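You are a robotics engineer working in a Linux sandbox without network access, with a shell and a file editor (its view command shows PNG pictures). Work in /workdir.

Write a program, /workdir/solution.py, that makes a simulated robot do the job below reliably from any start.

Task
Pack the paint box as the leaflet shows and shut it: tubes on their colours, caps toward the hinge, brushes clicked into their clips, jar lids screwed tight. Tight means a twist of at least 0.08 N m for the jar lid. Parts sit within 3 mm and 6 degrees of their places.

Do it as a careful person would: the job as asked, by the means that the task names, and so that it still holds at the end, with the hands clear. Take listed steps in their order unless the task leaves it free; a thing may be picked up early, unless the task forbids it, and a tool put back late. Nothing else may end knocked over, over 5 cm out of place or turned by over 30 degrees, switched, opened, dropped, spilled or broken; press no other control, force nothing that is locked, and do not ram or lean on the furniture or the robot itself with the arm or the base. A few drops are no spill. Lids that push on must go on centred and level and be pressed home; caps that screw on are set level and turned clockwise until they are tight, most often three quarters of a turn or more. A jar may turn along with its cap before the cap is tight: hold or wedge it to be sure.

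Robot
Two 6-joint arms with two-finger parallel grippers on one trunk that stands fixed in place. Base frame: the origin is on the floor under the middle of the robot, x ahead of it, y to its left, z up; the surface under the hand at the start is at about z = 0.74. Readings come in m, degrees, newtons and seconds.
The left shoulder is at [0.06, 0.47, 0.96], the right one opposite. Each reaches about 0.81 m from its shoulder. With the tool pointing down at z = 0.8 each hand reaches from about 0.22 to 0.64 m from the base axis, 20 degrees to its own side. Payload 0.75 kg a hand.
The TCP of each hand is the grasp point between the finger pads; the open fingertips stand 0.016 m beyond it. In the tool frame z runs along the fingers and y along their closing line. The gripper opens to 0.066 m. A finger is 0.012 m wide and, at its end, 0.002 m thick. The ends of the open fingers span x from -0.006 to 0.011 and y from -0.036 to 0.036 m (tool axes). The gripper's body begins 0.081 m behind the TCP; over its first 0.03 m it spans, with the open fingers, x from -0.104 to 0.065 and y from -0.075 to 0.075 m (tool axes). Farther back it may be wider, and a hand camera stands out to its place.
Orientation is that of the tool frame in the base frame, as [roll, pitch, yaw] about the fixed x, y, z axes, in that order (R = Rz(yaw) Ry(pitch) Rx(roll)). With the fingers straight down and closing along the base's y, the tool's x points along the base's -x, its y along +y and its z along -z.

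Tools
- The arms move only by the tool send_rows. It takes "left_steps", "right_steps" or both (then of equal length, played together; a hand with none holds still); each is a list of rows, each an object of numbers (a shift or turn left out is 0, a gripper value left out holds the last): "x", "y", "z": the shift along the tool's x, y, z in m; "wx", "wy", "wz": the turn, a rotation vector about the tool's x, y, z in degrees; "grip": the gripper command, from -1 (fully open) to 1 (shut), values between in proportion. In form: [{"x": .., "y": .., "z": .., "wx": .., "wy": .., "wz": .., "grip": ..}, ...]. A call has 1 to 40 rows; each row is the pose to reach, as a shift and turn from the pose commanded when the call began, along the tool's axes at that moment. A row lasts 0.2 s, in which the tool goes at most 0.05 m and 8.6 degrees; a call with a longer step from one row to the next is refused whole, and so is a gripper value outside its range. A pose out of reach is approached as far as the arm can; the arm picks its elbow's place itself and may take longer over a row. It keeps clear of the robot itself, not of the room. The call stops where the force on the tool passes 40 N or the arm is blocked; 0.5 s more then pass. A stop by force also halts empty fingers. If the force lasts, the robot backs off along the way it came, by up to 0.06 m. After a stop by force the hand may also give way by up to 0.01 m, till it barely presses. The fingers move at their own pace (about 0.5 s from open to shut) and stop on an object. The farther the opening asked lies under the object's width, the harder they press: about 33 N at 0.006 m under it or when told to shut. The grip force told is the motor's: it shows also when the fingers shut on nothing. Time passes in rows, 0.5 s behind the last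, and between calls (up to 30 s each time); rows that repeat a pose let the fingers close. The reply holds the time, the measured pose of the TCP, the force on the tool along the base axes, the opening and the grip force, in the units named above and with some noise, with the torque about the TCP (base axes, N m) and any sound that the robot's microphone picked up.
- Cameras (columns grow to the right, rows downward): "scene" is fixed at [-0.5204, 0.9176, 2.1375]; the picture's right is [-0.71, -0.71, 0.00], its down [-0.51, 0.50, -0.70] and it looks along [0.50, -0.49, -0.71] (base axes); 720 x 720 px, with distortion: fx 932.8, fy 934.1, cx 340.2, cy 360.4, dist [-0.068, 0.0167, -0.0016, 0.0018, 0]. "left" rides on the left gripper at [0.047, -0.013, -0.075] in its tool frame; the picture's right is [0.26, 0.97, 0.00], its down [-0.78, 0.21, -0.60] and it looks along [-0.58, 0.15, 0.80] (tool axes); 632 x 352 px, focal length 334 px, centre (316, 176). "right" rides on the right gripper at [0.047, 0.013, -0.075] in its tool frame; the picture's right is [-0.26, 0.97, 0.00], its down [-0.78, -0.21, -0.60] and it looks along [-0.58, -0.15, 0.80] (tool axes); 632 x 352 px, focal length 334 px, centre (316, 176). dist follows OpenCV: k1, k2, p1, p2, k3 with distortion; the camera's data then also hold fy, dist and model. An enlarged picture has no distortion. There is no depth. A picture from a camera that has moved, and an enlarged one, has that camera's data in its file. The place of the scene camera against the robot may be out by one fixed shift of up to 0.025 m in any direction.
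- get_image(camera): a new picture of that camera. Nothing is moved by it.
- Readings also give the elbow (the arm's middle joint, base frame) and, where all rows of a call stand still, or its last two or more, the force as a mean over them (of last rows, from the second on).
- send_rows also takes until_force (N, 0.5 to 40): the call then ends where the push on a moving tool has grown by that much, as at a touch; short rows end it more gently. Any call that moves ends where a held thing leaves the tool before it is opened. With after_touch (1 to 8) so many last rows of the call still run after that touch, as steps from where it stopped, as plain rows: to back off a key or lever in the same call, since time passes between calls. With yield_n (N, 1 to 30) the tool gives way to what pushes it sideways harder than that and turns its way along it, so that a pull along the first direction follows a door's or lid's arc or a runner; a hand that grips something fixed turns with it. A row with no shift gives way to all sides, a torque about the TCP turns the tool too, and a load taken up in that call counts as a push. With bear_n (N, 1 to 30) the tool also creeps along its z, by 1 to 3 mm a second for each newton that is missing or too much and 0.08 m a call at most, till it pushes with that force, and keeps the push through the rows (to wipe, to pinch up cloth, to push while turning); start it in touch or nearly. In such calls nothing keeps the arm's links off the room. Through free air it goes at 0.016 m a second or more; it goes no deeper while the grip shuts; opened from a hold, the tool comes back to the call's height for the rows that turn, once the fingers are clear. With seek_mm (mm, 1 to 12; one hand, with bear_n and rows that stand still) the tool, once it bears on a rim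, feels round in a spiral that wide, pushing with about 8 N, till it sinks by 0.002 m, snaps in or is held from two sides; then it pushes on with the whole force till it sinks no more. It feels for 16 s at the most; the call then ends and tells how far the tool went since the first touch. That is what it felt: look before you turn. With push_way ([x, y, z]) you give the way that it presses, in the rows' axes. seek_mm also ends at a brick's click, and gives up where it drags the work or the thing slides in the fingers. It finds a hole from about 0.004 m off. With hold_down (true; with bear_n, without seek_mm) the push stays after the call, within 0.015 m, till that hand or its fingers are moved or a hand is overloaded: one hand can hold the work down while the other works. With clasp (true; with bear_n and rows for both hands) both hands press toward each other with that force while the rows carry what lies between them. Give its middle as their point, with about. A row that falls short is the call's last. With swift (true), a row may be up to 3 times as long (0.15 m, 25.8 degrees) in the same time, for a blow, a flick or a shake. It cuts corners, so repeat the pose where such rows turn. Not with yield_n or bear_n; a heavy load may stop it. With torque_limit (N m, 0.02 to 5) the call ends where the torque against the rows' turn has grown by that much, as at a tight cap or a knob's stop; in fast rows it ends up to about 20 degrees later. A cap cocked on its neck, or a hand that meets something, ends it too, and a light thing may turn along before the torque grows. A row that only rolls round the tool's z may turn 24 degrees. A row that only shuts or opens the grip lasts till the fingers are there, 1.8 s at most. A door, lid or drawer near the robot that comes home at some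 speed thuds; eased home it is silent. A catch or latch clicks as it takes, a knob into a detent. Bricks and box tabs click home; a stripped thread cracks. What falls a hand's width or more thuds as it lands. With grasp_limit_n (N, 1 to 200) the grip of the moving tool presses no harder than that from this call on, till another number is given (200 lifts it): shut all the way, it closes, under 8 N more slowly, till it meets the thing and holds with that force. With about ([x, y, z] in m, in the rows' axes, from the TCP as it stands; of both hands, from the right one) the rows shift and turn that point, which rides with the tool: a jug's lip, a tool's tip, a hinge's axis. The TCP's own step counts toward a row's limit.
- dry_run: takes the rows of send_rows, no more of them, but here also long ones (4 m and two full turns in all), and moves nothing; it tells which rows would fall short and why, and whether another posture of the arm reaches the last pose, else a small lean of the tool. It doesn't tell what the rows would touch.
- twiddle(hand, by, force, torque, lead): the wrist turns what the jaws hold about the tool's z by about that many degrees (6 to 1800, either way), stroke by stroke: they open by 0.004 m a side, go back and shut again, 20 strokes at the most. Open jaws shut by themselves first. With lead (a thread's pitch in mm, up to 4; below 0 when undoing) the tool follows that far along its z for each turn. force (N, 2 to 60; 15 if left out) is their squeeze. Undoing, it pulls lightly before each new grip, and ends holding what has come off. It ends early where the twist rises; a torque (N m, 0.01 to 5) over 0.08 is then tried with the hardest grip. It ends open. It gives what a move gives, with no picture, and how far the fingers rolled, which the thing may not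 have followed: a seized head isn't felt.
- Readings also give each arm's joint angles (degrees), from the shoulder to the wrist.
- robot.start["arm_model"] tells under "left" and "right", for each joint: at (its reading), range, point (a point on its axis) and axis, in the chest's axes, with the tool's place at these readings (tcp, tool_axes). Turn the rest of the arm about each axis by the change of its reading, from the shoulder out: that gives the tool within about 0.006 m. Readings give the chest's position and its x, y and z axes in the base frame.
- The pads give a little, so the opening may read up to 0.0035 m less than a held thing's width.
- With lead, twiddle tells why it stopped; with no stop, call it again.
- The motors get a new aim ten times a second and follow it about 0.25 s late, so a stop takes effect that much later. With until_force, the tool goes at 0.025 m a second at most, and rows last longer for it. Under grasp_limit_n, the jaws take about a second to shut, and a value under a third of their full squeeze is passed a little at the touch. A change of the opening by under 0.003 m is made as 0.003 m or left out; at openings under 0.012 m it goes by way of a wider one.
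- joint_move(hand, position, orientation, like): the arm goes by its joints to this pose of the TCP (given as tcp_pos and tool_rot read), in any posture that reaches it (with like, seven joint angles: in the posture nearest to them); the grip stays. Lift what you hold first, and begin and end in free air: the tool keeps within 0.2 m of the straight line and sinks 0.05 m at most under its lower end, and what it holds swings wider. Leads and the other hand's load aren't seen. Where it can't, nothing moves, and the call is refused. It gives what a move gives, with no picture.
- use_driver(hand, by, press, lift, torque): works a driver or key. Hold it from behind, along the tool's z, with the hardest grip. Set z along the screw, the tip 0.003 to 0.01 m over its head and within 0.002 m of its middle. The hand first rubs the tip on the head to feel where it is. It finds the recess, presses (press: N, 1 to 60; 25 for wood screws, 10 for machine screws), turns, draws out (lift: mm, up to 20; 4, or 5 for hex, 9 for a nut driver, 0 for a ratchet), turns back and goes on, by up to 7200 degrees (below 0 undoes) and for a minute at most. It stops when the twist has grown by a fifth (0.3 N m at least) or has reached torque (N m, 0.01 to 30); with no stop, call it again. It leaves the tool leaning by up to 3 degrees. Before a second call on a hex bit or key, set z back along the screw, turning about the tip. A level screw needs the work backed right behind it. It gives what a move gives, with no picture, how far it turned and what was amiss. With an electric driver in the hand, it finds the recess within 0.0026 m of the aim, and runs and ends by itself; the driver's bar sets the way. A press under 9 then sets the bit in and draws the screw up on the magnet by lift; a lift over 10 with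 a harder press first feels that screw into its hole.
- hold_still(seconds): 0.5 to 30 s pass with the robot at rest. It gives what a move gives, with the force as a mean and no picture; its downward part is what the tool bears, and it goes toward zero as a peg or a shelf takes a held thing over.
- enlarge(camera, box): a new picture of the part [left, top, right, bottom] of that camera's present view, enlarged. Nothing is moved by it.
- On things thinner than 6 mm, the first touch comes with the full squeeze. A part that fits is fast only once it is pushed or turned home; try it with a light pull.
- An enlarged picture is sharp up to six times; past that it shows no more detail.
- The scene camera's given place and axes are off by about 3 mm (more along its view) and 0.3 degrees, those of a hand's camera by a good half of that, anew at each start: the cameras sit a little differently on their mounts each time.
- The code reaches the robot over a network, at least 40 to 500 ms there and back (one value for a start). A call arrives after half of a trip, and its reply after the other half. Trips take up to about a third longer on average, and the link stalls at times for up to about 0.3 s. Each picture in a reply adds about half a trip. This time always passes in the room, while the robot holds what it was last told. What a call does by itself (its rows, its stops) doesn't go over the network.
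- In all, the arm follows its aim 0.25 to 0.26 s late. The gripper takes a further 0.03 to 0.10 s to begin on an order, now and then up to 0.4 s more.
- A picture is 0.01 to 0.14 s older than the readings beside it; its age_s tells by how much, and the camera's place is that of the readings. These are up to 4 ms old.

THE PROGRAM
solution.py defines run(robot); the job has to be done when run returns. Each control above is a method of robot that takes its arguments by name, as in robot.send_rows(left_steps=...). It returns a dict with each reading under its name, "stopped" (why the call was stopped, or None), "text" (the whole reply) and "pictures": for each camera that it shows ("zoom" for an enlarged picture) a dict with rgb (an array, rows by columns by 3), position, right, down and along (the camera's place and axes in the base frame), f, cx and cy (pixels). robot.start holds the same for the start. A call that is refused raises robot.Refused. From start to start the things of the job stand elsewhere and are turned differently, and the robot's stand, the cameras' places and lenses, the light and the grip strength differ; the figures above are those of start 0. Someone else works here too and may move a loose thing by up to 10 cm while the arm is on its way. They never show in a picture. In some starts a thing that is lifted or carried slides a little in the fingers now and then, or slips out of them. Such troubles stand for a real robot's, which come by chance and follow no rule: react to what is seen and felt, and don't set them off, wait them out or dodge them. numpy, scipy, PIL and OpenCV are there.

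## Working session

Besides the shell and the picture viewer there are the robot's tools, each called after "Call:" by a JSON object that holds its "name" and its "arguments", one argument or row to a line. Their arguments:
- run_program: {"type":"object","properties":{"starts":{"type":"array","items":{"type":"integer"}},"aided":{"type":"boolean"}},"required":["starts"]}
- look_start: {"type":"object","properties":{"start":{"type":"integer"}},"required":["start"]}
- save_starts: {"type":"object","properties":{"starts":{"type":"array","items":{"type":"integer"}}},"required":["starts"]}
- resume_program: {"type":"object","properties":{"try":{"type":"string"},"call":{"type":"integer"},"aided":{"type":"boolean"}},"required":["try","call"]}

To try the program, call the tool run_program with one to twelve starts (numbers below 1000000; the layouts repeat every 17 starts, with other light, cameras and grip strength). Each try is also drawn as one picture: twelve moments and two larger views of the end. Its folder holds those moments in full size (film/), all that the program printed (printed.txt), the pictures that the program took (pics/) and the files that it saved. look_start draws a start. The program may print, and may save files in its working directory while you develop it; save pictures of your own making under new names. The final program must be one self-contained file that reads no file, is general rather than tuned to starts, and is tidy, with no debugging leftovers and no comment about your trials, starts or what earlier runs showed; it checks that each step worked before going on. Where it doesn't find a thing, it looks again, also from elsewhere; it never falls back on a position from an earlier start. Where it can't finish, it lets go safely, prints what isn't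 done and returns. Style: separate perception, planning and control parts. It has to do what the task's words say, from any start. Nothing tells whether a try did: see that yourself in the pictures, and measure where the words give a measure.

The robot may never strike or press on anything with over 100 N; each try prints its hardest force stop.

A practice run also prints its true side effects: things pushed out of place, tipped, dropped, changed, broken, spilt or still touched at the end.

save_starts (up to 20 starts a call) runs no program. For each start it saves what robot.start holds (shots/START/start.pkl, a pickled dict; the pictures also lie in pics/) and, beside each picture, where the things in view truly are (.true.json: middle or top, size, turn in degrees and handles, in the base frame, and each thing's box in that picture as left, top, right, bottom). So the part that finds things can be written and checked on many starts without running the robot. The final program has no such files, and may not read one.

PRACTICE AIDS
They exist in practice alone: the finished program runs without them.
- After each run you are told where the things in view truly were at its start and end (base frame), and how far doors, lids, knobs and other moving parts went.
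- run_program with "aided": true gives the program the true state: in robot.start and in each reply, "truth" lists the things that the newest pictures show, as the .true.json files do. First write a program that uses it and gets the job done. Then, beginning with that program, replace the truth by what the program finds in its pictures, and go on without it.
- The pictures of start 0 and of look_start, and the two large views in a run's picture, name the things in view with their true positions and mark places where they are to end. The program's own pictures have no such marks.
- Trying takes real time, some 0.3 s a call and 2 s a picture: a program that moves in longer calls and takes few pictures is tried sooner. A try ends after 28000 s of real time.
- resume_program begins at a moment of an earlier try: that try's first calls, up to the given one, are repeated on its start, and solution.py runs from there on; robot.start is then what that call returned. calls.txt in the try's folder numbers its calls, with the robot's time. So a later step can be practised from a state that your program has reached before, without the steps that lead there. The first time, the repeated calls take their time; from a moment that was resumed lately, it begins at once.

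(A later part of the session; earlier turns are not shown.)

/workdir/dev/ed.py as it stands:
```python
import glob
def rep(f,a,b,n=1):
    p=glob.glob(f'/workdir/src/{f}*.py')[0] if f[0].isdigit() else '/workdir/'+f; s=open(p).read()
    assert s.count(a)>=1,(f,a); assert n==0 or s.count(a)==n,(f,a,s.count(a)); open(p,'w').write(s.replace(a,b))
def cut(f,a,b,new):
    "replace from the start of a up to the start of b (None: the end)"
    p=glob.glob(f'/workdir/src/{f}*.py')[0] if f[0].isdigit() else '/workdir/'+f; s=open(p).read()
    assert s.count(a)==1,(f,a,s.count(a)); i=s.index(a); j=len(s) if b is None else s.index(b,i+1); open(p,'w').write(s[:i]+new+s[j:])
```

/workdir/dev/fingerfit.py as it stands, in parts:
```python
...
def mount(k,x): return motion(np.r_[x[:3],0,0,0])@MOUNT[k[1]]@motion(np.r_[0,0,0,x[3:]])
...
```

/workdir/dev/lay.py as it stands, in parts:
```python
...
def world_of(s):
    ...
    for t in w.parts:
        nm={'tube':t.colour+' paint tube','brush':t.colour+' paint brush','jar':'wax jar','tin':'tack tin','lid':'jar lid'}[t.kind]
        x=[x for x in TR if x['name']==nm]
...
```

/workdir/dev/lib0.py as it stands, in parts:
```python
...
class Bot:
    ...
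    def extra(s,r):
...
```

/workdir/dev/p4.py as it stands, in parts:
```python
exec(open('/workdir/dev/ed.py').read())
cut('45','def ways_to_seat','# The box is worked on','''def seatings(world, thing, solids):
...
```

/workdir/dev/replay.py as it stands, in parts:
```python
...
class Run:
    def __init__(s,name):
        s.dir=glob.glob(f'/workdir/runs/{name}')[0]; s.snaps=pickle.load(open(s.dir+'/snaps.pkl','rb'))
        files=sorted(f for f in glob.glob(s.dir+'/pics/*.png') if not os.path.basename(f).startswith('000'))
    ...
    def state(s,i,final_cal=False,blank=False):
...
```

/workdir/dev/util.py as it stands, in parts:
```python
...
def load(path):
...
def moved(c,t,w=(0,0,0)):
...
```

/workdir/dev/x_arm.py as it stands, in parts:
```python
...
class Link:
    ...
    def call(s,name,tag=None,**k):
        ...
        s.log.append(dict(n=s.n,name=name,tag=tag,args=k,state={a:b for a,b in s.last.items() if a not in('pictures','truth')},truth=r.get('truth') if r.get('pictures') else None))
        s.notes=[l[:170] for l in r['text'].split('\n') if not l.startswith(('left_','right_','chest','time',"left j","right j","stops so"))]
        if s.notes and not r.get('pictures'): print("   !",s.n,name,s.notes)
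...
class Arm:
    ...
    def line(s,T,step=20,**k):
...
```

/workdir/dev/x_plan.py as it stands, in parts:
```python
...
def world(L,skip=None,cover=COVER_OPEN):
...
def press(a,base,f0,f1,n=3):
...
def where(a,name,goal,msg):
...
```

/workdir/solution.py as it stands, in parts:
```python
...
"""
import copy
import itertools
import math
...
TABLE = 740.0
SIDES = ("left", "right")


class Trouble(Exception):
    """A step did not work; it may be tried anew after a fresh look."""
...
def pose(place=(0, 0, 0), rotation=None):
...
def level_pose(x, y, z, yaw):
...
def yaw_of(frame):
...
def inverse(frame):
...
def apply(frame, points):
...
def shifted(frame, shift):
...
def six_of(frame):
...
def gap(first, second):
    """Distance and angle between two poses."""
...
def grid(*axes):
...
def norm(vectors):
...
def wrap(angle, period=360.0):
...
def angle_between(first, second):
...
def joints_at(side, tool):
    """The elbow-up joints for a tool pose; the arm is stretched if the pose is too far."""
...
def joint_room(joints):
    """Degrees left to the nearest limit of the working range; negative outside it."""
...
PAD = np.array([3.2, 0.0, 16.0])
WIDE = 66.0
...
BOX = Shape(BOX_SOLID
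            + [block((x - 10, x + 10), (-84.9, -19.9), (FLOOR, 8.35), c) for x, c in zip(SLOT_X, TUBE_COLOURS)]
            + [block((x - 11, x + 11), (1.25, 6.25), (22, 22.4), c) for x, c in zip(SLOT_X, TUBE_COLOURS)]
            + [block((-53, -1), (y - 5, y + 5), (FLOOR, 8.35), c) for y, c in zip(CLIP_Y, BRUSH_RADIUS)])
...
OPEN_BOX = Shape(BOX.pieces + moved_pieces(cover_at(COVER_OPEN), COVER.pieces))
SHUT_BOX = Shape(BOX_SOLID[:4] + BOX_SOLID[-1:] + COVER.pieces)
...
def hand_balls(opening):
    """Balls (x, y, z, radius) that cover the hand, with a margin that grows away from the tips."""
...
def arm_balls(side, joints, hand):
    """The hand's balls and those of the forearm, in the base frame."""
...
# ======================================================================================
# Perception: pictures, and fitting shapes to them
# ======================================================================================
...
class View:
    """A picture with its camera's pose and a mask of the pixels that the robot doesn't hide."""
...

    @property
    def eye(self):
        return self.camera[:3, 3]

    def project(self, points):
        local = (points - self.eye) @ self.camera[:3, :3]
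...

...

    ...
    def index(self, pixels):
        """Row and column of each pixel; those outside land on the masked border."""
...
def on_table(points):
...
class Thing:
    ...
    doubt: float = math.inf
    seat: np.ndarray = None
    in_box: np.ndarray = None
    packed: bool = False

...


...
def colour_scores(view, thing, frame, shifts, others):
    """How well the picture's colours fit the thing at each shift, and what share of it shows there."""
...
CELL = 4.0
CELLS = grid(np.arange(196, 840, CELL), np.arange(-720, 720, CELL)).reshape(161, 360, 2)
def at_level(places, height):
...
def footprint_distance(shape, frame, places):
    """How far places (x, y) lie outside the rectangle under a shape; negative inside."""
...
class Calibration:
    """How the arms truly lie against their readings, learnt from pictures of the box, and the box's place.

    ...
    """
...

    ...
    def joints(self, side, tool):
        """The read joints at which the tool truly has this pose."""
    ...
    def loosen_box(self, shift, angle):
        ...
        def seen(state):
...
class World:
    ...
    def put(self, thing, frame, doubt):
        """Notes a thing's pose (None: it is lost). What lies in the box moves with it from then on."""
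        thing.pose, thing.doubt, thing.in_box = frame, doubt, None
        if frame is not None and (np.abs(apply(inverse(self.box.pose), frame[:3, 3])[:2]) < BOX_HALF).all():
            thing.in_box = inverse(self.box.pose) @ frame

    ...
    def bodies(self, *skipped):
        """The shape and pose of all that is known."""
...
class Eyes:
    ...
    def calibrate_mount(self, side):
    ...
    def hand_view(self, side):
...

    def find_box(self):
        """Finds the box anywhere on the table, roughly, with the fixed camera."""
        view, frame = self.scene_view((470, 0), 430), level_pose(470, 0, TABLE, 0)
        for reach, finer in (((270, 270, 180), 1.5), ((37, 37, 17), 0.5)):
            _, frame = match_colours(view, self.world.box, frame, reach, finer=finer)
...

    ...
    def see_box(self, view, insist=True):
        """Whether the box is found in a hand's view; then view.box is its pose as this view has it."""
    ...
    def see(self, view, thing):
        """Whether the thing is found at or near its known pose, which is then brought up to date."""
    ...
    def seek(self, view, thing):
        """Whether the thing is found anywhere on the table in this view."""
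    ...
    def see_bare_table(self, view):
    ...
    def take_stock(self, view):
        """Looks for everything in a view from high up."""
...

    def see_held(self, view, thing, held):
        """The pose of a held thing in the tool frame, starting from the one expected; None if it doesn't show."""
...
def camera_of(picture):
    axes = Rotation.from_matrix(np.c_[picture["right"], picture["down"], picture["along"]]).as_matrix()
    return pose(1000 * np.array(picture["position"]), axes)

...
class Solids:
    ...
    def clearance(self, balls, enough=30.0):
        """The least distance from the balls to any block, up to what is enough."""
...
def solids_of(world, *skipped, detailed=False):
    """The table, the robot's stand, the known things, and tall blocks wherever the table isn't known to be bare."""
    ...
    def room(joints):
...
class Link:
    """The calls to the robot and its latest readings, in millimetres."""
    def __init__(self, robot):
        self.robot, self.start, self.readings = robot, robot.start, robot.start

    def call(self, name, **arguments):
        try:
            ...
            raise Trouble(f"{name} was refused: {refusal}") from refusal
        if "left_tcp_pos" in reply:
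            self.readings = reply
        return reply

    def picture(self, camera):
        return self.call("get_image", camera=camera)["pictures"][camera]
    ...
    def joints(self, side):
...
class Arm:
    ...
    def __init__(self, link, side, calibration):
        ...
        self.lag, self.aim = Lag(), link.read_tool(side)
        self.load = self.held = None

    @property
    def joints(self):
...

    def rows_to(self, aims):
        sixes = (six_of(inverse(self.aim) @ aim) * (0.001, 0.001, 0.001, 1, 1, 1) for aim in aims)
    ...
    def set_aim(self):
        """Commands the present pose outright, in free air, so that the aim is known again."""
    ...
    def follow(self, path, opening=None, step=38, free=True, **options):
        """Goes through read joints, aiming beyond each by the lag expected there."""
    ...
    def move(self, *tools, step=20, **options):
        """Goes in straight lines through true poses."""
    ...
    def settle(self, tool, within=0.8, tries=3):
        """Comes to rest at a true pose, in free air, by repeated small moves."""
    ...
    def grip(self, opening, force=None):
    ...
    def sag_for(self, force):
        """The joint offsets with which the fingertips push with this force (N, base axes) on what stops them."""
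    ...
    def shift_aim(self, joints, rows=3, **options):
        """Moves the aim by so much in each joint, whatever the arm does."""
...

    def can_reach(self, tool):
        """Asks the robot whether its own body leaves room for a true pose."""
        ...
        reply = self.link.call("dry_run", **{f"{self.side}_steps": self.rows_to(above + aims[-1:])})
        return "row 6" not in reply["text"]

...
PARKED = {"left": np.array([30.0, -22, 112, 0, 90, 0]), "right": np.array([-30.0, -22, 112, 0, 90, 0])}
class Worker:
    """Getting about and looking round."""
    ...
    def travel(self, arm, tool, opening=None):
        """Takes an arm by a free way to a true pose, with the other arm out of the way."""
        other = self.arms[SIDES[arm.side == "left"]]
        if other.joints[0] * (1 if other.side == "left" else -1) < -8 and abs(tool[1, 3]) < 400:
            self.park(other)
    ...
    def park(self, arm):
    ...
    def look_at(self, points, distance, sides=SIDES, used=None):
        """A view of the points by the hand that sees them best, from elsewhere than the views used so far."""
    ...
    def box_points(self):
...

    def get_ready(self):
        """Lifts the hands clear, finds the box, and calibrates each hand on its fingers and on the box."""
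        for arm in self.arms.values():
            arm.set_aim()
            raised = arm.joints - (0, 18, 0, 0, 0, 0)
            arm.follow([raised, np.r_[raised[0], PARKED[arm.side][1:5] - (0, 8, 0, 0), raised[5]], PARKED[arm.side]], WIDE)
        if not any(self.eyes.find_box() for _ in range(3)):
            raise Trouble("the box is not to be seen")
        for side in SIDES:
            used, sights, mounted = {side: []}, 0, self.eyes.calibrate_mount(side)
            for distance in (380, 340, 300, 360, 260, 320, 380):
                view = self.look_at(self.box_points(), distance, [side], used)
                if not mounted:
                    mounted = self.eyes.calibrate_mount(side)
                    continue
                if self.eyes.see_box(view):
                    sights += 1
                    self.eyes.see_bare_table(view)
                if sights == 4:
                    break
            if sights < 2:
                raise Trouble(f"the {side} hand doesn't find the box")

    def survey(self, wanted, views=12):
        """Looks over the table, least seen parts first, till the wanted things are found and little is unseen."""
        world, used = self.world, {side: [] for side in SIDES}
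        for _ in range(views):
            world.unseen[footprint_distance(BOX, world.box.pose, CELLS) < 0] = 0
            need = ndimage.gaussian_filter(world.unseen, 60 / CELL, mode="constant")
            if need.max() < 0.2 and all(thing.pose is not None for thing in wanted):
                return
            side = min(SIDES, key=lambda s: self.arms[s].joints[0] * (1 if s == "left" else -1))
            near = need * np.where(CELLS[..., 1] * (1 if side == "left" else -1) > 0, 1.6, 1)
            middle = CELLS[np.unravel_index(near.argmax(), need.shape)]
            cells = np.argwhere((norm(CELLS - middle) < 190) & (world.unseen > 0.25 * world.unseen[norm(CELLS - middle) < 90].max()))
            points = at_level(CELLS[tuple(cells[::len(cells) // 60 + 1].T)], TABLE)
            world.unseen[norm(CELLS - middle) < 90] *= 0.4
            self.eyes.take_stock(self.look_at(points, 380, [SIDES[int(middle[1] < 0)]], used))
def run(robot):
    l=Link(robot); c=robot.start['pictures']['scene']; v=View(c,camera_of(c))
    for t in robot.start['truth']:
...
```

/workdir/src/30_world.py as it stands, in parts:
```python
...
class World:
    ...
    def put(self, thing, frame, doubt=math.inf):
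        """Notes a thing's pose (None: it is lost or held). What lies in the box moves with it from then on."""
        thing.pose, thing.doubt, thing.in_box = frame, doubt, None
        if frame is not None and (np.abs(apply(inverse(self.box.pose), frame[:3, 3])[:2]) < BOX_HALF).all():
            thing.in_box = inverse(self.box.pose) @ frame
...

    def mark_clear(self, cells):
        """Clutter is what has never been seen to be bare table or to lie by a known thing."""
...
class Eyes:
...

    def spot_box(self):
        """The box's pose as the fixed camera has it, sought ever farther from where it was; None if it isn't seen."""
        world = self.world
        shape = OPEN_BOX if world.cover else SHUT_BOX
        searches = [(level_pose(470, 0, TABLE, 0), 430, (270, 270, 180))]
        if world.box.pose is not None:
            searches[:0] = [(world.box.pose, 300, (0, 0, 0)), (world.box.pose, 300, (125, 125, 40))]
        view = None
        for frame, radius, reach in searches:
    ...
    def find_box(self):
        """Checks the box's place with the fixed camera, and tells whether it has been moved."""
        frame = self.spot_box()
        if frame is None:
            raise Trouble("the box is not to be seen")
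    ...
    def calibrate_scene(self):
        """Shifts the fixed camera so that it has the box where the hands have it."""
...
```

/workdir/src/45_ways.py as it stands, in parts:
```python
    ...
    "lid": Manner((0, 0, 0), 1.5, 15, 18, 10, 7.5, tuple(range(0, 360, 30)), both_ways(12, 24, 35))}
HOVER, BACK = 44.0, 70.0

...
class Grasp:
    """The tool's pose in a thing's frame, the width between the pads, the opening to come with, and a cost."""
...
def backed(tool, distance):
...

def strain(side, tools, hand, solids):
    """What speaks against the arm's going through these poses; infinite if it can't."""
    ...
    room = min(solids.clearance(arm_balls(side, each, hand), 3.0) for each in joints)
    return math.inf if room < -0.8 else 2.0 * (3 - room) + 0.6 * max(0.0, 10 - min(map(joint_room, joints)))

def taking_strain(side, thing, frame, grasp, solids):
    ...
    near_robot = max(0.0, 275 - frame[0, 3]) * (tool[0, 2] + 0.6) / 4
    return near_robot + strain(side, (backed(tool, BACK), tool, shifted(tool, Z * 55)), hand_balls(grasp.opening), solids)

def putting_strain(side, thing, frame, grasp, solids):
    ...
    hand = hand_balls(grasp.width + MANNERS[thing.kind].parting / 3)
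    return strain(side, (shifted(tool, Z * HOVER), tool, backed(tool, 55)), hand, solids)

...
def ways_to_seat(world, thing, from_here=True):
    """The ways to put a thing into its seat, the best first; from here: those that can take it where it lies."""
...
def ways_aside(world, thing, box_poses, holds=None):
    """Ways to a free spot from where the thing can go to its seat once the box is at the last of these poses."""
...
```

```bash
cd /workdir
cat dev/x4.py dev/x5.py | cut -c1-220; sed -n 1,12p runs/021_start12/calls.txt; cat dev/mk.sh
```

```text
def run(robot):
    L,A=begin(robot)
    try:
        for s in SIDES: park(A[s])
        a=A['right']; box=lambda:L.find('paint box',cam=None)
        name='red paint brush'; P=L.find(name); seat=pose((-27,CLIP_Y[0],24.5)); goal=box()@seat
        G=choose(a,P,goal,[tip((0,0,-2.5),turn(X*roll)@turn(Y*p)@turn(Z*y)@DOWN) for y in(0,180) for p in(0,15,25) for roll in(0,8)],14)
        pick(a,name,G,26,200); T=carry_to(a,name,box()@seat,inverse(G),10)
        for off in(3,2,1,0):
            U=shifted(T,goal[:3,0]*off); a.line(shifted(U,Z*7)); a.line(U,step=5,learn=False); base=joints_at(a.side,a.aim); f=0
            for g in(4,8,16):
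                r=press(a,base,-Z*f,-Z*g); f=g; a.say(f'off {off} press {g}',T)
                if 'snap' in r['text']: break
            where(a,name,box()@seat,'in'); press(a,base,-Z*f,0*Z)
            if 'snap' in r['text']: break
        a.grip(18); a.line(shifted(T,Z*70)); where(a,name,box()@seat,'end')
        for name,seat,offs,zt in(('tack tin',pose((117,55,27)),(2.2,1.4,.7,0),5),('wax jar',pose((117,-67,26)),(2.2,1.4,.7,0),-3),('wax jar',pose((117,-14,26)),(-2.5,),-3)):
            P=L.find(name,np.array([300,-400,750])); goal=box()@seat
            if name=='wax jar':
                k=round(wrap(yaw_of(goal)-yaw_of(P)+40)/90); Q=turn(Z*-90*k); Gs=[tip((0,0,zt),turn(Z*y)@DOWN) for y in(0,180)]
            else: Q=np.eye(3); Gs=[tip((0,0,zt),turn(Y*r)@turn(X*p)@turn(Z*y)@DOWN) for y in(90,-90) for p in(0,8,16) for r in(0,)]
            G=choose(a,P@pose(rotation=Q.T),goal,Gs,40)
            pick(a,name,pose(rotation=Q.T)@G,52,20,P[:3,3]); T=carry_to(a,name,box()@seat,inverse(G),16,90)
            for off in offs:
                U=shifted(T,goal[:3,1]*off); a.line(shifted(U,Z*19)); a.line(shifted(U,Z*14)); a.fine(shifted(U,Z*13),n=4)
                if len(offs)==1:
                    a.line(shifted(U,Z*11)); r=a.rows([a.aim]*3,bear_n=8,seek_mm=5); a.say('seek',T); a.aim=a.T
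                else: a.line(shifted(U,Z*4),step=3,learn=False); a.say(f'off {off} down',T)
                where(a,name,box()@seat,'in')
                if a.T[2,3]-T[2,3]<8: break
            a.line(shifted(a.T,Z*(T[2,3]-a.T[2,3]-1)),learn=False); a.grip(40); a.line(shifted(a.T,Z*70)); where(a,name,box()@seat,'end'); a.sync()
        for y in(-67,-14):
            name='jar lid'; P=L.find(name,np.array([200,-400,750])); seat=pose((117,y,8+36+5)); goal=box()@seat; P=pose(P[:3,3],goal[:3,:3]); G=tip((0,0,-2),turn(Z*0)@DOWN)
            pick(a,name,inverse(L.find(name,P[:3,3],None))@P@G,52,15,P[:3,3]); T=carry_to(a,name,box()@seat,inverse(G),6,1)
            a.line(shifted(T,-Z*10),step=3,learn=False); a.say('lid down',T); where(a,name,goal,'on'); a.say('',T); print(a.q)
            for i in range(2):
                r=L.call('twiddle',hand='right',by=540,force=20,torque=.12,lead=3); a.say('twiddled',T); where(a,name,goal,'tw'); print(a.q)
            a.aim=a.T; a.grip(50); a.line(shifted(a.T,Z*70)); where(a,name,goal,'end'); a.sync()
    finally: L.save()
import re
def lidnow(L):
    L.pic('scene'); return [t['now'] for t in L.truth if 'now' in t]
def cover_tool(B,ang,depth,w,rho=195):
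    C=B@cover_at(ang); E=apply(C,(-148,111.3-rho,36)); z=B[:3,:3]@unit(np.array([1,0,-1.])); radial=-C[:3,1]
    y=unit(np.cross(z,radial)); y*=np.sign(y@C[:3,2])
    return [pose(E+y*w/2+z*(depth-16),np.c_[np.cross(y*s,z),y*s,z]) for s in(1,-1)]
def run(robot):
    L,A=begin(robot)
    try:
        for s in SIDES: park(A[s])
        a=A['right']; a.grip(52); first=True
        for y in(-100,-250,-400,-550):
            out=[]
            for x in(200,230,260):
                for yaw in(0,90,180,-90):
                    T=pose((x,y,745),turn(Z*yaw)@DOWN)
                    if abs(joints_at('right',T)[5])>170: out.append('--'); continue
                    v=six_of(inverse(a.aim)@T); r=robot.dry_run(right_steps=[dict(zip(('x','y','z','wx','wy','wz'),map(float,np.r_[v[:3]/1e3,v[3:]])))])
                    m=re.search(r'short by ([\d.]+)',r['text']); out.append((m.group(1)[2:]+('b' if 'body' in r['text'] else '')) if m else 'ok')
                    if m and first: print(r['text'][:400],[k for k in r]); first=False
                out.append('|')
            print(y,*out)
        a=A['left']; box=lambda:L.find('paint box'); B=box()
        G=choose(a,B,B,[tip((7,-16,10.5),turn(Z*y)@DOWN) for y in(90,-90)],50)
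        travel(a,shifted(B@G,Z*70),grip=50); a.line(shifted(B@G,Z*20)); B2=box(); print(rel(B,B2)); a.fine(shifted(B@G,Z*15)); a.line(B@G,step=6); a.say('down',B@G); a.grip(0,grasp_limit_n=200); a.say('shut',B@G); hand=i
        for d in((40,30,0),(40,60,-30),(40,60,-75),(40,60,-10),(-20,0,0)):
            goal=pose(B[:3,3]+(d[0],d[1],0),turn(Z*d[2])@B[:3,:3]); T=goal@hand; a.line(T,step=12,learn=False); print('drag',d,rel(goal,box()),rel(T,a.T),L.t['tilt']); a.say('',T)
            for i in range(2):
                q=joints_at('left',a.aim)+(joints_at('left',T)-a.q)*.9; q0=joints_at('left',a.aim); a.rows([tool_at('left',q0+(q-q0)*min(1,k/4)) for k in range(1,6)]); print('   again',rel(goal,box()),rel(T,a.T))
        a.rows([tool_at('left',a.q+a.th[:,0])]*2); a.grip(46); a.line(shifted(a.T,Z*70)); B=box(); print('left at',rel(goal,B))
        k=int(np.argmax([min(joint_room(joints_at('left',cover_tool(B,g,14,50)[k])) for g in(105,50,0)) for k in(0,1)]))
        for kk in(0,1): print([joints_at('left',cover_tool(B,g,14,50)[kk]).round() for g in(105,0)])
        travel(a,cover_tool(B,105,-45,50)[k]@pose((0,0,0)),grip=60)
        def to(ang,depth,w,play=0,n=1):
            T=cover_tool(B,ang,depth,w-2*play)[k]; a.line(T,step=12,grip=w,learn=False); a.say(f'ang {ang} now {lidnow(L)}',T)
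        to(105,-15,60,18); to(105,18,60,18); to(105,18,36,6)
        for ang,w in((95,36),(85,36),(75,38),(65,44),(50,56),(30,60),(15,62),(7,62)): to(ang,16,w)
        to(4,9,62); to(2.5,4,62); to(1.2,0,62); to(1,-6,62); to(1,-40,62)
        B=box(); T=B@tip((-20,-85,60),turn(Z*90)@DOWN); travel(a,shifted(T,Z*30),grip=10,cover=0); a.line(shifted(T,Z*1)); base=joints_at('left',a.aim); f=0
        for g in(5,12,20,28):
            press(a,base,-Z*f,-Z*g); f=g; a.say(f'press {g} {lidnow(L)}',T)
        a.line(shifted(T,Z*60),learn=False); print(lidnow(L))
    finally: L.save()
1 0.1 s enlarge
2 0.2 s enlarge
3 0.3 s enlarge
4 0.5 s enlarge
#!/bin/bash
cd /workdir; cat src/[0-9]*.py "$@" > /workdir/solution.py; python3 -m py_compile solution.py; rm -rf __pycache__
```

```bash
cd /workdir && cat > tmp/e.py <<'EOF'
exec(open('/workdir/dev/ed.py').read())
rep('45','''def strain(side, tools, hand, solids):''','''def strain(side, tools, hand, solids, graze=0.8):''')
rep('45','''room < -0.8 else''','''room < -graze else''')
rep('45','''    return near_robot + strain(side, (backed(tool, BACK), tool, shifted(tool, Z * 55)), hand_balls(grasp.opening), solids)''',
'''    tools = (backed(tool, BACK), tool, shifted(tool, Z * LIFT))
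    return near_robot + strain(side, tools, hand_balls(grasp.opening), solids, graze=2.0)''')
rep('45','''tool, backed(tool, 55)), hand''','''tool, backed(tool, LIFT)), hand''')
rep('45','HOVER, BACK = 44.0, 70.0','HOVER, BACK, LIFT = 44.0, 70.0, 55.0')
rep('25','''    seat: np.ndarray = None
''','''    last: np.ndarray = None
    seat: np.ndarray = None
''')
rep('30','''        """Notes a thing's pose (None: it is lost or held). What lies in the box moves with it from then on."""
        thing.pose, thing.doubt, thing.in_box = frame, doubt, None
''','''        """Notes a thing's pose (None: it is lost). What lies in the box moves with it from then on."""
        thing.last = thing.last if thing.pose is None else thing.pose
        thing.pose, thing.doubt, thing.in_box = frame, doubt, None
''')
rep('30','''    def mark_clear(self''','''    def put_in_hand(self, thing, frame):
        thing.pose, thing.doubt, thing.in_box, thing.packed = frame, math.inf, None, False

    def mark_clear(self''')
rep('30','''    def spot_box(self):
        """The box's pose as the fixed camera has it, sought ever farther from where it was; None if it isn't seen."""
        world = self.world
        shape = OPEN_BOX if world.cover else SHUT_BOX
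        searches = [(level_pose(470, 0, TABLE, 0), 430, (270, 270, 180))]
        if world.box.pose is not None:
            searches[:0] = [(world.box.pose, 300, (0, 0, 0)), (world.box.pose, 300, (125, 125, 40))]
''','''    def spot_box(self, guess):
        """The box's pose as the fixed camera has it, sought ever farther from the guess; None if it isn't seen."""
        world = self.world
        shape = OPEN_BOX if world.cover else SHUT_BOX
        searches = [(level_pose(470, 0, TABLE, 0), 430, (270, 270, 180))]
        if guess is not None:
            searches[:0] = [(guess, 300, (0, 0, 0)), (guess, 300, (125, 125, 40))]
''')
rep('30','''    def find_box(self):
        """Checks the box's place with the fixed camera, and tells whether it has been moved."""
        frame = self.spot_box()
''','''    def find_box(self, guess=None):
        """Checks the box's place with the fixed camera, and tells whether it has been moved."""
        frame = self.spot_box(self.world.box.pose if guess is None else guess)
''')
rep('30','''        frame = self.spot_box()
        if frame is not None and gap''','''        frame = self.spot_box(self.world.box.pose)
        if frame is not None and gap''')
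rep('50','''        self.robot, self.start, self.readings = robot, robot.start, robot.start
''','''        self.robot, self.start, self.readings = robot, robot.start, robot.start
        self.sounds = []
''')
rep('50','''            self.readings = reply
''','''            self.readings = reply
        self.sounds += [line for line in reply["text"].splitlines() if line.startswith("heard")]
''')
rep('50','''    def picture(self, camera):''','''    def heard(self, *words):
        """Whether one of these sounds has come since the last time of asking."""
        sounds, self.sounds = " ".join(self.sounds), []
        return any(word in sounds for word in words)

    def picture(self, camera):''')
rep('50','''        self.load = self.held = None
''','''        self.load = self.held = None
        self.width = 0.0
''')
rep('50','''    def rows_to(self''','''    @property
    def holds(self):
        return self.load is not None and -5.5 < self.opening - self.width < 3

    def rows_to(self''')
rep('50','''    def can_reach(self''','''    def press(self, forces, done):
        """Presses down with each force in turn till done() holds, and eases off again."""
        sag, force = self.sag_for(-Z), 0.0
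        for more in np.diff(np.r_[0, forces]):
            if done():
                break
            self.shift_aim(sag * more)
            force += more
        if force:
            self.shift_aim(-sag * force)

    def can_reach(self''')
rep('50','''        return "row 6" not in reply["text"]''','''        return "robot's body" not in reply["text"]''')
cut('60','    def get_ready(self)',None,'''    def get_ready(self):
        """Lifts the hands clear, finds the box, and calibrates each hand on its fingers and on the box."""
        for arm in self.arms.values():
            arm.set_aim()
            raised, parked = arm.joints - (0, 18, 0, 0, 0, 0), PARKED[arm.side]
            arm.follow([raised, np.r_[raised[0], parked[1:5] - (0, 8, 0, 0), raised[5]], parked], WIDE)
        self.eyes.find_box()
        for side in SIDES:
            used, sights, mounted = {side: []}, 0, self.eyes.calibrate_mount(side)
            for distance in (380, 340, 300, 360, 260, 320, 380):
                view = self.look_at(self.box_points(), distance, [side], used)
                if not mounted:
                    mounted = self.eyes.calibrate_mount(side)
                    continue
                if self.eyes.see_box(view):
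                    sights += 1
                    self.eyes.see_bare_table(view)
                if sights == 4:
                    break
            if sights < 2:
                raise Trouble(f"the {side} hand doesn't find the box")
            self.park(self.arms[side])
            self.eyes.calibrate_scene()

    def survey(self, wanted, views=12):
        """Looks over the table, least seen parts first, till the wanted things are found and little is unseen."""
        world, used = self.world, {side: [] for side in SIDES}
        for _ in range(views):
            world.unseen[footprint_distance(BOX, world.box.pose, CELLS) < 0] = 0
            need = ndimage.gaussian_filter(world.unseen, 60 / CELL, mode="constant")
            if need.max() < 0.2 and all(thing.pose is not None for thing in wanted):
                return
            side = min(SIDES, key=lambda s: self.arms[s].joints[0] * OUTWARD[s])
            near = need * np.where(CELLS[..., 1] * OUTWARD[side] > 0, 1.6, 1)
            middle = CELLS[np.unravel_index(near.argmax(), need.shape)]
            apart = norm(CELLS - middle)
            cells = CELLS[(apart < 190) & (world.unseen >= 0.25 * world.unseen[apart < 90].max())]
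            world.unseen[apart < 90] *= 0.4
            points = at_level(cells[::len(cells) // 60 + 1], TABLE)
            self.eyes.take_stock(self.look_at(points, 380, [SIDES[int(middle[1] < 0)]], used))

    def locate(self, thing):
        """Makes sure of a thing's place: by looks at where it was, then by a search all over the table."""
        used = {side: [] for side in SIDES}
        for spread, distance in ((0.7, 250), (2.5, 360), (1.5, 300), (0, 0), (0.7, 250), (1.5, 300)):
            spot = thing.last if thing.pose is None else thing.pose
            if thing.pose is not None and thing.doubt < 8:
                return
            if spot is None or not spread:
                self.world.unseen = self.world.on_table(CELLS).astype(float)
                self.survey([thing])
                continue
            points = spot[:3, 3] + spread * grid((-50, 0, 50), (-50, 0, 50), (0,))
            view = self.look_at(points, distance, used=used)
            self.eyes.see_box(view)
            if thing.pose is None or not self.eyes.see(view, thing):
                self.world.put(thing, None)
                self.eyes.seek(view, thing)
        if thing.pose is None:
            raise Trouble(f"the {thing} is not to be found")

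    def fix_box(self):
        """Takes a good look at the box after it has been moved."""
        used = {side: [] for side in SIDES}
        if not any(self.eyes.see_box(self.look_at(self.box_points(), far, used=used)) for far in (320, 360, 280)):
            raise Trouble("no hand finds the box")


class Handler(Worker):
    """Taking things, putting them down, and moving the box."""

    def first_within_reach(self, ways, skip=0):
        """The first of the ways, after so many, for which the robot's own body leaves room."""
        ways = list(itertools.islice(ways, skip + 1)) if skip else ways
        for way in itertools.islice(reversed(ways) if skip else ways, 10):
            tool = way.thing.pose @ way.grasp.tool
            if tool[0, 3] > 295 or self.arms[way.side].can_reach(tool):
                return way
        return None

    def take(self, way):
        """Comes in on a thing by two looks, grips it and lifts it."""
        arm, thing, grasp, planned = self.arms[way.side], way.thing, way.grasp, way.thing.pose
        manner = MANNERS[thing.kind]
        self.travel(arm, backed(planned @ grasp.tool, BACK), grasp.opening)
        for back in (28, 0):
            view = self.eyes.hand_view(arm.side)
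            if thing.in_box is not None:
                self.eyes.see_box(view)
            if not self.eyes.see(view, thing):
                self.world.put(thing, None)
                raise Trouble(f"the {thing} is not where it was")
            if np.any(np.greater(gap(planned, thing.pose), (15, 12))):
                raise Trouble(f"the {thing} lies otherwise than planned")
            arm.settle(backed(thing.pose @ grasp.tool, back), within=1.2)
        held = inverse(grasp.tool)
        off = apply(inverse(arm.tool) @ thing.pose, manner.point) - apply(held, manner.point)
        arm.load, arm.held, arm.width = thing, shifted(held, off * (1, 0, 1)), grasp.width
        self.world.put_in_hand(thing, thing.pose)
        arm.grip(0, manner.force)
        if arm.holds:
            arm.move(shifted(arm.tool, Z * LIFT), step=14)
        if not arm.holds:
            raise Trouble(f"the {thing} is not in the hand")

    def look_past_load(self, arm, at_box=True):
        """Checks how the thing sits in the fingers, and gives the box's pose as this hand sees it."""
        if not arm.holds:
            raise Trouble(f"the {arm.load} has left the hand")
        self.world.put_in_hand(arm.load, arm.tool @ arm.held)
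        view = self.eyes.hand_view(arm.side)
        box = view.box if at_box and self.eyes.see_box(view) else self.world.box.pose
        held = self.eyes.see_held(view, arm.load, arm.held)
        if held is not None:
            arm.held = held
        return box

    def let_go(self, arm):
        """Opens a little, draws back, and looks where the thing has come to lie."""
        thing, frame = arm.load, arm.tool @ arm.held
        arm.grip(arm.width + MANNERS[thing.kind].parting)
        arm.load = None
        self.world.put(thing, frame, 7)
        arm.move(backed(arm.tool, 22), step=8)
        arm.move(backed(arm.tool, BACK - 22), opening=min(WIDE, arm.width + 30))
        view = self.eyes.hand_view(arm.side)
        if thing.in_box is not None:
            self.eyes.see_box(view)
        if not self.eyes.see(view, thing):
            thing.doubt = 15

    def set_down(self, arm, goal):
        self.travel(arm, shifted(goal @ inverse(arm.held), Z * HOVER))
        self.look_past_load(arm, at_box=False)
        tool = goal @ inverse(arm.held)
        arm.move(shifted(tool, Z * 10))
        arm.move(tool, step=5, free=False)
        self.let_go(arm)

    def set_aside(self, thing, box_poses, skip=0):
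        way = self.first_within_reach(ways_aside(self.world, thing, box_poses), skip)
        if way is None:
            raise Trouble(f"there is no way to move the {thing}")
        self.take(way)
        self.set_down(self.arms[way.side], way.goal)

    def bring_box(self):
        """Clears the box's way and draws it, hold by hold, to where both hands can work in it."""
        for _ in range(16):
            if is_handy(self.world):
                return
            way, path, in_way = plan_drag(self.world)
            if in_way:
                self.locate(in_way[0])
                self.set_aside(in_way[0], path)
            else:
                self.drag(way)
                self.fix_box()
        raise Trouble("the box doesn't come to hand")

    def drag(self, way):
        arm, grasp, world = self.arms[way.side], way.grasp, self.world
        self.travel(arm, backed(world.box.pose @ grasp.tool, BACK), grasp.opening)
        for back in (28, 0):
            if self.eyes.find_box():
                return
            self.eyes.see_box(self.eyes.hand_view(arm.side))
            arm.settle(backed(world.box.pose @ grasp.tool, back), within=1.2)
        arm.grip(0, 200)
        if abs(arm.opening - grasp.width) > 5:
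            raise Trouble("the hand has missed the box")
        tips = apply(grasp.tool, PAD)
        for goal in way.goal + way.goal[-1:] * 3:
            slip = inverse(world.box.pose) @ arm.tool @ inverse(grasp.tool)
            spot, twist = apply(slip, tips), yaw_of(slip)
            tool = goal @ level_pose(*spot[:2], tips[2], twist) @ pose(-tips) @ grasp.tool
            arrived = goal is way.goal[-1] and np.all(np.less(gap(world.box.pose, goal), (6, 2.5)))
            if arrived or abs(twist) > 36 or norm(spot - tips) > 18 or joint_room(joints_at(arm.side, tool)) < 0:
                break
            arm.move(tool, step=14, free=False)
            guess = arm.tool @ inverse(tool) @ goal
            self.eyes.find_box(level_pose(*guess[:2, 3], TABLE, yaw_of(guess)))
        slip = inverse(world.box.pose) @ arm.tool @ inverse(grasp.tool)
        tool = world.box.pose @ pose((*(apply(slip, tips) - tips)[:2], 0)) @ grasp.tool
        arm.move(tool, step=10, free=False)
        arm.grip(grasp.opening)
        arm.move(backed(arm.tool, BACK), step=14)
        self.eyes.find_box()

    def recover(self):
        """After trouble: draws the hands back, and puts down what they still hold."""
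        for arm in self.arms.values():
            if arm.load is not None and not arm.holds:
                self.world.put_in_hand(arm.load, arm.tool @ arm.held)
                self.world.put(arm.load, None)
                arm.load = None
            if solids_of(self.world, arm.load).clearance(arm_balls(arm.side, arm.joints, hand_balls(arm.opening))) < 25:
                if arm.load is None:
                    arm.grip(min(WIDE, arm.opening + 8))
                arm.move(backed(arm.tool, LIFT) if arm.load is None else shifted(arm.tool, Z * 35), step=10, free=False)
            arm.set_aim()
        self.eyes.find_box()
        for arm in self.arms.values():
            if arm.load is not None:
                grasp = Grasp(inverse(arm.held), arm.width, arm.width, 0)
                way = next(ways_aside(self.world, arm.load, [self.world.box.pose], [(arm.side, grasp)]), None)
                if way is None:
                    raise Trouble(f"there is no place to put the {arm.load} down")
                self.set_down(arm, way.goal)


class Packer(Handler):
    """The steps of the leaflet."""

    def attempt(self, step, *arguments, tries=6):
        """Repeats a step, with a recovery after each trouble, till it tells that it has worked."""
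        for count in range(tries):
            try:
                if step(*arguments, count):
                    return True
            except Trouble as trouble:
                print(f"Trying anew: {trouble}.")
                for _ in range(3):
                    with contextlib.suppress(Trouble):
                        self.recover()
                        break
        return False

    def pack(self, thing, count):
        """Takes a thing to its seat, by way of a better spot on the table if no grasp suits both ends."""
        self.bring_box()
        self.locate(thing)
        if not in_seat(thing):
            way = self.first_within_reach(ways_to_seat(self.world, thing), count // 2)
            if way is None:
                self.set_aside(thing, [self.world.box.pose], count // 2)
                return False
            self.take(way)
            self.insert(self.arms[way.side], way.goal)
            self.locate(thing)
        thing.packed = in_seat(thing)
        return thing.packed

    def insert(self, arm, seat):
        """Lines the held thing up over its seat by looks, lowers it in, and lets go."""
        thing, manner = arm.load, MANNERS[arm.load.kind]
        self.travel(arm, shifted(self.world.box.pose @ seat @ inverse(arm.held), Z * HOVER))
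        self.world.put_in_hand(thing, arm.tool @ arm.held)
        if self.eyes.find_box():
            raise Trouble("the box has been moved")
        for count in range(6):
            for height in (manner.entry + 7, manner.entry)[count > 0:]:
                tool = self.look_past_load(arm) @ seat @ inverse(arm.held)
                arm.settle(shifted(tool, Z * height))
            if self.lower(arm, tool):
                return self.let_go(arm)
            self.calibration.loosen_box(1, 0.3)
            arm.move(shifted(tool, Z * (manner.entry + 7)), step=8)
        raise Trouble(f"the {thing} doesn't go in")

    def lower(self, arm, tool):
        """Whether the held thing goes down into its seat."""
        def height():
            return apply(arm.tool @ arm.held, (0, 0, 0))[2] - apply(tool @ arm.held, (0, 0, 0))[2]

        kind = arm.load.kind
        self.link.heard()
        if kind == "brush":
            arm.move(tool, step=4, free=False)
            snapped = Listener(self.link, "snap")
            arm.press((4, 8, 14, 20, 27), snapped)
            return snapped()
        arm.move(shifted(tool, Z * 4), step=4, free=False)
        if height() > 8:
            return False
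        if kind == "tube":
            arm.settle(shifted(tool, Z * 2), within=1.2, tries=2)
        arm.move(shifted(tool, Z * (2.5 if kind == "lid" else 0)), step=3, free=False)
        return height() < 5.5


class Listener:
    def __init__(self, link, *words):
        self.link, self.words, self.heard = link, words, False

    def __call__(self):
        self.heard |= self.link.heard(*self.words)
        return self.heard


def in_seat(thing):
    """Whether a thing has been seen to lie well within the bounds of its seat."""
    if thing.in_box is None or thing.doubt > 8:
        return False
    off = inverse(thing.seat) @ thing.in_box
    return norm(off[:2, 3]) < 2.3 and abs(off[2, 3]) < 4.5 and abs(wrap(yaw_of(off), thing.period)) < 4.5
''')
rep('60','''other.joints[0] * (1 if other.side == "left" else -1) < -8''','''other.joints[0] * OUTWARD[other.side] < -8''')
rep('00','''SIDES = ("left", "right")
''','''SIDES = ("left", "right")
OUTWARD = {"left": 1, "right": -1}
''')
rep('00','import copy\n','import contextlib\nimport copy\n')
EOF
python3 tmp/e.py
cat > dev/dbg.py <<'EOF'

import pickle,time,base64,zlib,traceback,sys
np.set_printoptions(precision=1,suppress=True,linewidth=190)
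class D: n=0; truth=[]; pic=0; t0=time.time(); snaps=[]; verbose=1; log=open('log.txt','w'); marks={}; resume=None; depth=0
def say(*a): print(f'[{D.n}]',*a,file=D.log,flush=True)
_print=print
def print(*a,**k):
    _print(*a,**k)
    if 'file' not in k: say('PRINT',*a)
def wstate(W):
    w=W.world
    return dict(cal=(w.calibration.state.copy(),w.calibration.spread.astype('f8'),dict(w.calibration.mount)),things=[(t.pose,t.doubt,t.in_box,t.packed,t.seat,t.last) for t in [w.box,w.rest]+w.parts],cover=w.cover,clear=np.packbits(w.clear),edge=w.edge,shift=W.eyes.scene_shift,held={a.side:(None if a.load is None else w.parts.index(a.load),a.held,a.width) for a in W.arms.values()})
def mark(name):
    W=D.w; s=wstate(W); s.update(sight=W.world.sightings.copy(),unseen=W.world.unseen.astype('f2'),arms={a.side:(a.aim,copy.deepcopy(vars(a.lag))) for a in W.arms.values()},readings={a:b for a,b in W.link.readings.items() if a not in('pictures','truth','arm_model')},scene={k:v for k,v in W.link.start['pictures']['scene'].items() if k!='rgb'},masks={k:(np.packbits(v.free),v.focal,v.centre) for k,v in W.eyes.masks.items()},n=D.n)
    D.marks[D.n]=s; say('=====',name,'t=%.0f real=%.0f'%(W.link.readings['time'],time.time()-D.t0))
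def restore(W):
    s=pickle.loads(zlib.decompress(base64.b64decode(D.resume))); w=W.world; c=w.calibration; c.state,c.spread,c.mount=s['cal']; D.n=s['n']
    for t,x in zip([w.box,w.rest]+w.parts,s['things']): t.pose,t.doubt,t.in_box,t.packed,t.seat,t.last=x
    w.cover=s['cover']; w.edge=s['edge']; w.sightings=s['sight']; w.unseen=s['unseen'].astype(float); w.mark_clear(np.unpackbits(s['clear'])[:w.clear.size].reshape(w.clear.shape)>0); W.eyes.scene_shift=s['shift']
    W.link.readings=s['readings']; W.link.start={'pictures':{'scene':dict(s['scene'],rgb=np.zeros((720,720,3),'u1'))}}
    for k,a in W.arms.items():
        a.aim=s['arms'][k][0]; vars(a.lag).update(s['arms'][k][1]); i,a.held,a.width=s['held'][k]; a.load=None if i is None else w.parts[i]
        fr,f,ce=s['masks'][k]; v=View(dict(rgb=np.zeros((352,632,3)),f=f,cx=ce[0]+.5,cy=ce[1]+.5),c.mount[k]); v.free=np.unpackbits(fr).reshape(352,632); W.eyes.masks[k]=v
_call=Link.call
def _dcall(s,name,**k):
    D.n+=1; r=_call(s,name,**k)
    if r.get('pictures'):
        D.pic+=1; D.truth=r.get('truth') or []
        if hasattr(D,'w'):
            p=list(r['pictures'].values())[0]
            D.snaps.append(dict(wstate(D.w),n=D.n,cam=k['camera'],pos=list(p['position']),readings={a:b for a,b in s.readings.items() if a not in('pictures','truth','arm_model')},truth=D.truth))
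    else:
        notes=[l[:200] for l in r['text'].split('\n') if not l.startswith(('left_','right_','chest','time',"left j","right j","stops so"))]
        if notes and (name!='dry_run' or 'short' in r['text']): say("   !",name,notes)
    return r
Link.call=_dcall
def tentry(thing,frame):
    nm={'tube':thing.colour+' paint tube','brush':thing.colour+' paint brush','jar':'wax jar','tin':'tack tin','lid':'jar lid','box':'paint box','rest':'-'}[thing.kind]
    ts=[t for t in D.truth if t['name']==nm]
    return min(ts,key=lambda t:norm(np.array(t['centre'])*1e3-frame[:3,3])) if ts else None
def tru(thing,frame):
    t=tentry(thing,frame)
    if t is None: return None
    T=level_pose(*np.array(t['centre'])*1e3,t['yaw'])
    return T@pose((0,10.7,-18)) if thing.kind=='box' else T
def err(thing,frame):
    T=None if frame is None else tru(thing,frame)
    return '' if T is None else np.r_[frame[:3,3]-T[:3,3],wrap(yaw_of(frame)-yaw_of(T),thing.period)]
def off_seat(thing,box,frame):
    o=inverse(box@thing.seat)@frame; return np.r_[o[:3,3],wrap(yaw_of(o),thing.period)]
def true_off(thing):
    w=D.w.world; B,T=tru(w.box,w.box.pose),tru(thing,thing.pose)
    return '' if B is None or T is None else f"{off_seat(thing,B,T)} tilt {tentry(thing,thing.pose).get('tilt')}"
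def wrap_(cls,name,after=None,before=None):
    f=getattr(cls,name)
    def g(s,*a,**k):
        if before: before(s,*a,**k)
        r=f(s,*a,**k)
        if after: after(r,s,*a,**k)
        return r
    setattr(cls,name,g)
_fe=fit_edges
def fit_edges(view,shape,guess,*a,**k):
    f=_fe(view,shape,guess,*a,**k); D.fit=f
    if shape in(BOX,OPEN_BOX,SHUT_BOX): say(f'     boxfit {view.side} {f.support:.2f} {f.count}',six_of(inverse(guess)@f.pose),'err',err(D.w.world.box,f.pose))
    return f
def _conf(r,s,view,thing,guess,*a,**k):
    f=D.fit; sc,sh=colour_scores(view,thing,f.pose,np.zeros((1,3)),s.world.bodies(thing))
    if D.verbose>1 or norm(view.eye-guess[:3,3])<230: say(f'     {"ok " if r is not None else "NO "}{thing} sup {f.support:.2f} n {f.count} col {sc[0]:.2f} sh {sh[0]:.2f}',f.pose[:3,3],'err',err(thing,f.pose if r is None else r))
wrap_(Eyes,'confirm',_conf)
wrap_(Eyes,'see_held',lambda r,s,view,thing,held:say(f'     held {D.fit.support:.2f} {D.fit.count}',None if r is None else six_of(r@inverse(held)),'est',off_seat(thing,view.box if view.box is not None else s.world.box.pose,view.tool@(held if r is None else r)),'true',true_off(thing)))
wrap_(Arm,'settle',lambda r,s,tool,**k:say('     settled',apply(s.tool,PAD)-apply(tool,PAD),'%.1f'%gap(s.tool,tool)[1]))
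wrap_(Arm,'grip',lambda r,s,o,f=None:say('     grip %.1f -> %.1f'%(o,s.opening)))
wrap_(Handler,'take',before=lambda s,way:say('  take',way.thing,way.side,way.thing.pose[:3,3],'tilt %.0f'%angle_between(way.grasp.tool[:3,2],-Z),joints_at(way.side,way.thing.pose@way.grasp.tool).round()))
wrap_(Handler,'drag',before=lambda s,way:say('  drag',way.side,apply(way.grasp.tool,PAD),len(way.goal),way.goal[-1][:2,3],round(yaw_of(way.goal[-1]))),after=lambda r,s,way:say('  dragged',s.world.box.pose[:2,3],round(yaw_of(s.world.box.pose))))
wrap_(Handler,'recover',before=lambda s:say('  recover',traceback.format_exc(limit=-4).replace('\n',' ')[-400:]))
wrap_(Packer,'lower',lambda r,s,arm,tool:say('  lowered',r,apply(arm.tool,PAD)-apply(tool,PAD)))
wrap_(Packer,'pack',before=lambda s,t,c:mark(f'pack {t} {c}'),after=lambda r,s,t,c:say('  packed',t,r,'' if t.in_box is None else off_seat(t,np.eye(4),t.in_box),'true',true_off(t)))
_wi=Worker.__init__
def _dwi(s,robot):
    if D.resume and 'left_tcp_pos' not in robot.start: robot.start.update(pickle.loads(zlib.decompress(base64.b64decode(D.resume)))['readings'])
    _wi(s,robot); D.w=s
    if D.resume: restore(s)
Worker.__init__=_dwi
def dsave():
    pickle.dump(D.snaps,open('snaps.pkl','wb')); pickle.dump(D.marks,open('marks.pkl','wb')); print('calls',D.n,'pics',D.pic,'real %.0f cpu %.0f'%(time.time()-D.t0,time.process_time()),'sim',D.w.link.readings['time'])
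EOF
cat > dev/r1.py <<'EOF'
def run(robot):
    w=Packer(robot); W=w.world
    try:
        if not D.resume:
            w.get_ready(); mark('ready'); w.survey(W.parts)
            say('edge',W.edge,'ERR box',err(W.box,W.box.pose),*[f'{t}:{t.doubt:.0f}' for t in W.parts],W.rest.pose is not None)
        for t in W.tubes[:2]+W.brushes[2:]+[W.tin,W.jars[0],W.lids[0]]:
            if not t.packed: w.attempt(w.pack,t,tries=3)
        mark('end')
    finally: dsave()
EOF
cat > dev/res.py <<'EOF'
# res.py run call extra.py : builds solution.py that resumes from a mark
import sys,pickle,zlib,base64,glob,subprocess
m=pickle.load(open(glob.glob(f'/workdir/runs/{sys.argv[1]}*')[0]+'/marks.pkl','rb'))[int(sys.argv[2])]
open('/workdir/tmp/state.py','w').write(f"D.resume={base64.b64encode(zlib.compress(pickle.dumps(m)))!r}\n")
subprocess.run(['/workdir/dev/mk.sh','dev/dbg.py','tmp/state.py']+sys.argv[3:])
EOF
dev/mk.sh dev/dbg.py dev/r1.py; python3 -m pyflakes solution.py 2>&1 | head
```

```text
python3.13: No module named pyflakes
```

Call:
{"name": "run_program", "arguments": {
  "starts": [12],
  "aided": true
}}

```text
start 12: the program ran to its end; ended at 1288 s after 506 calls; force stops 1, the hardest at 40 N; side effects: none; picture: runs/022_start12/film.png
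truly, at the start (base frame, m): paint box middle [0.365, 0.074, 0.758], turned -88.0 degrees; white paint tube middle [0.475, 0.276, 0.749], turned 85.0 degrees; yellow paint tube middle [0.418, 0.38, 0.749], turned 34.0 degrees; orange paint tube middle [0.67, 0.205, 0.749], turned 138.0 degrees; red paint tube middle [0.273, 0.345, 0.749], turned 79.0 degrees; purple paint tube middle [0.316, 0.284, 0.749], turned 91.0 degrees; blue paint tube middle [0.37, 0.542, 0.749], turned 99.0 degrees; green paint tube middle [0.27, 0.489, 0.749], turned 177.0 degrees; wax jar middle [0.538, -0.27, 0.758], turned -81.0 degrees; wax jar middle [0.32, -0.278, 0.758], turned -111.0 degrees; tack tin middle [0.412, -0.335, 0.759], turned 166.0 degrees; red paint brush middle [0.397, -0.199, 0.756], turned 9.0 degrees; blue paint brush middle [0.386, -0.133, 0.756], turned 9.0 degrees; black paint brush middle [0.392, -0.166, 0.757], turned 9.0 degrees; jar lid middle [0.285, -0.334, 0.745], turned 3.0 degrees; jar lid middle [0.241, -0.255, 0.745], turned 28.0 degrees
truly, at the end (base frame, m): paint box middle [0.361, 0.07, 0.758], turned -88.0 degrees; white paint tube middle [0.316, 0.195, 0.757], turned -88.0 degrees; yellow paint tube middle [0.318, 0.162, 0.757], turned -88.0 degrees; orange paint tube middle [0.67, 0.205, 0.749], turned 138.0 degrees; red paint tube middle [0.273, 0.345, 0.749], turned 79.0 degrees; purple paint tube middle [0.316, 0.284, 0.749], turned 91.0 degrees; blue paint tube middle [0.37, 0.542, 0.749], turned 99.0 degrees; green paint tube middle [0.27, 0.489, 0.749], turned 177.0 degrees; wax jar middle [0.538, -0.27, 0.758], turned -81.0 degrees; wax jar middle [0.31, -0.049, 0.766], turned -177.0 degrees; tack tin middle [0.409, 0.281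, 0.759], turned -179.0 degrees; red paint brush middle [0.397, -0.197, 0.756], turned 9.0 degrees; blue paint brush middle [0.386, -0.131, 0.756], turned 9.0 degrees; black paint brush middle [0.425, 0.107, 0.766], turned -106.0 degrees; jar lid middle [0.31, -0.049, 0.787], turned -85.0 degrees; jar lid middle [0.241, -0.255, 0.745], turned 28.0 degrees
Trying anew: the yellow tube is not where it was.
Trying anew: stopped in row 2 (right hand): the force on the tool passed its limit at 40 N (the readings are from after the stop); the commanded pose is now the measured one.
Trying anew: the black brush is not to be found.
Trying anew: stopped in row 13 (right hand): the arm was blocked; the commanded pose is now the measured one.
Trying anew: the tin doesn't go in.
Trying anew: the tin doesn't go in.
calls 506 pics 149 real 1351 cpu 283 sim 1288.0
```

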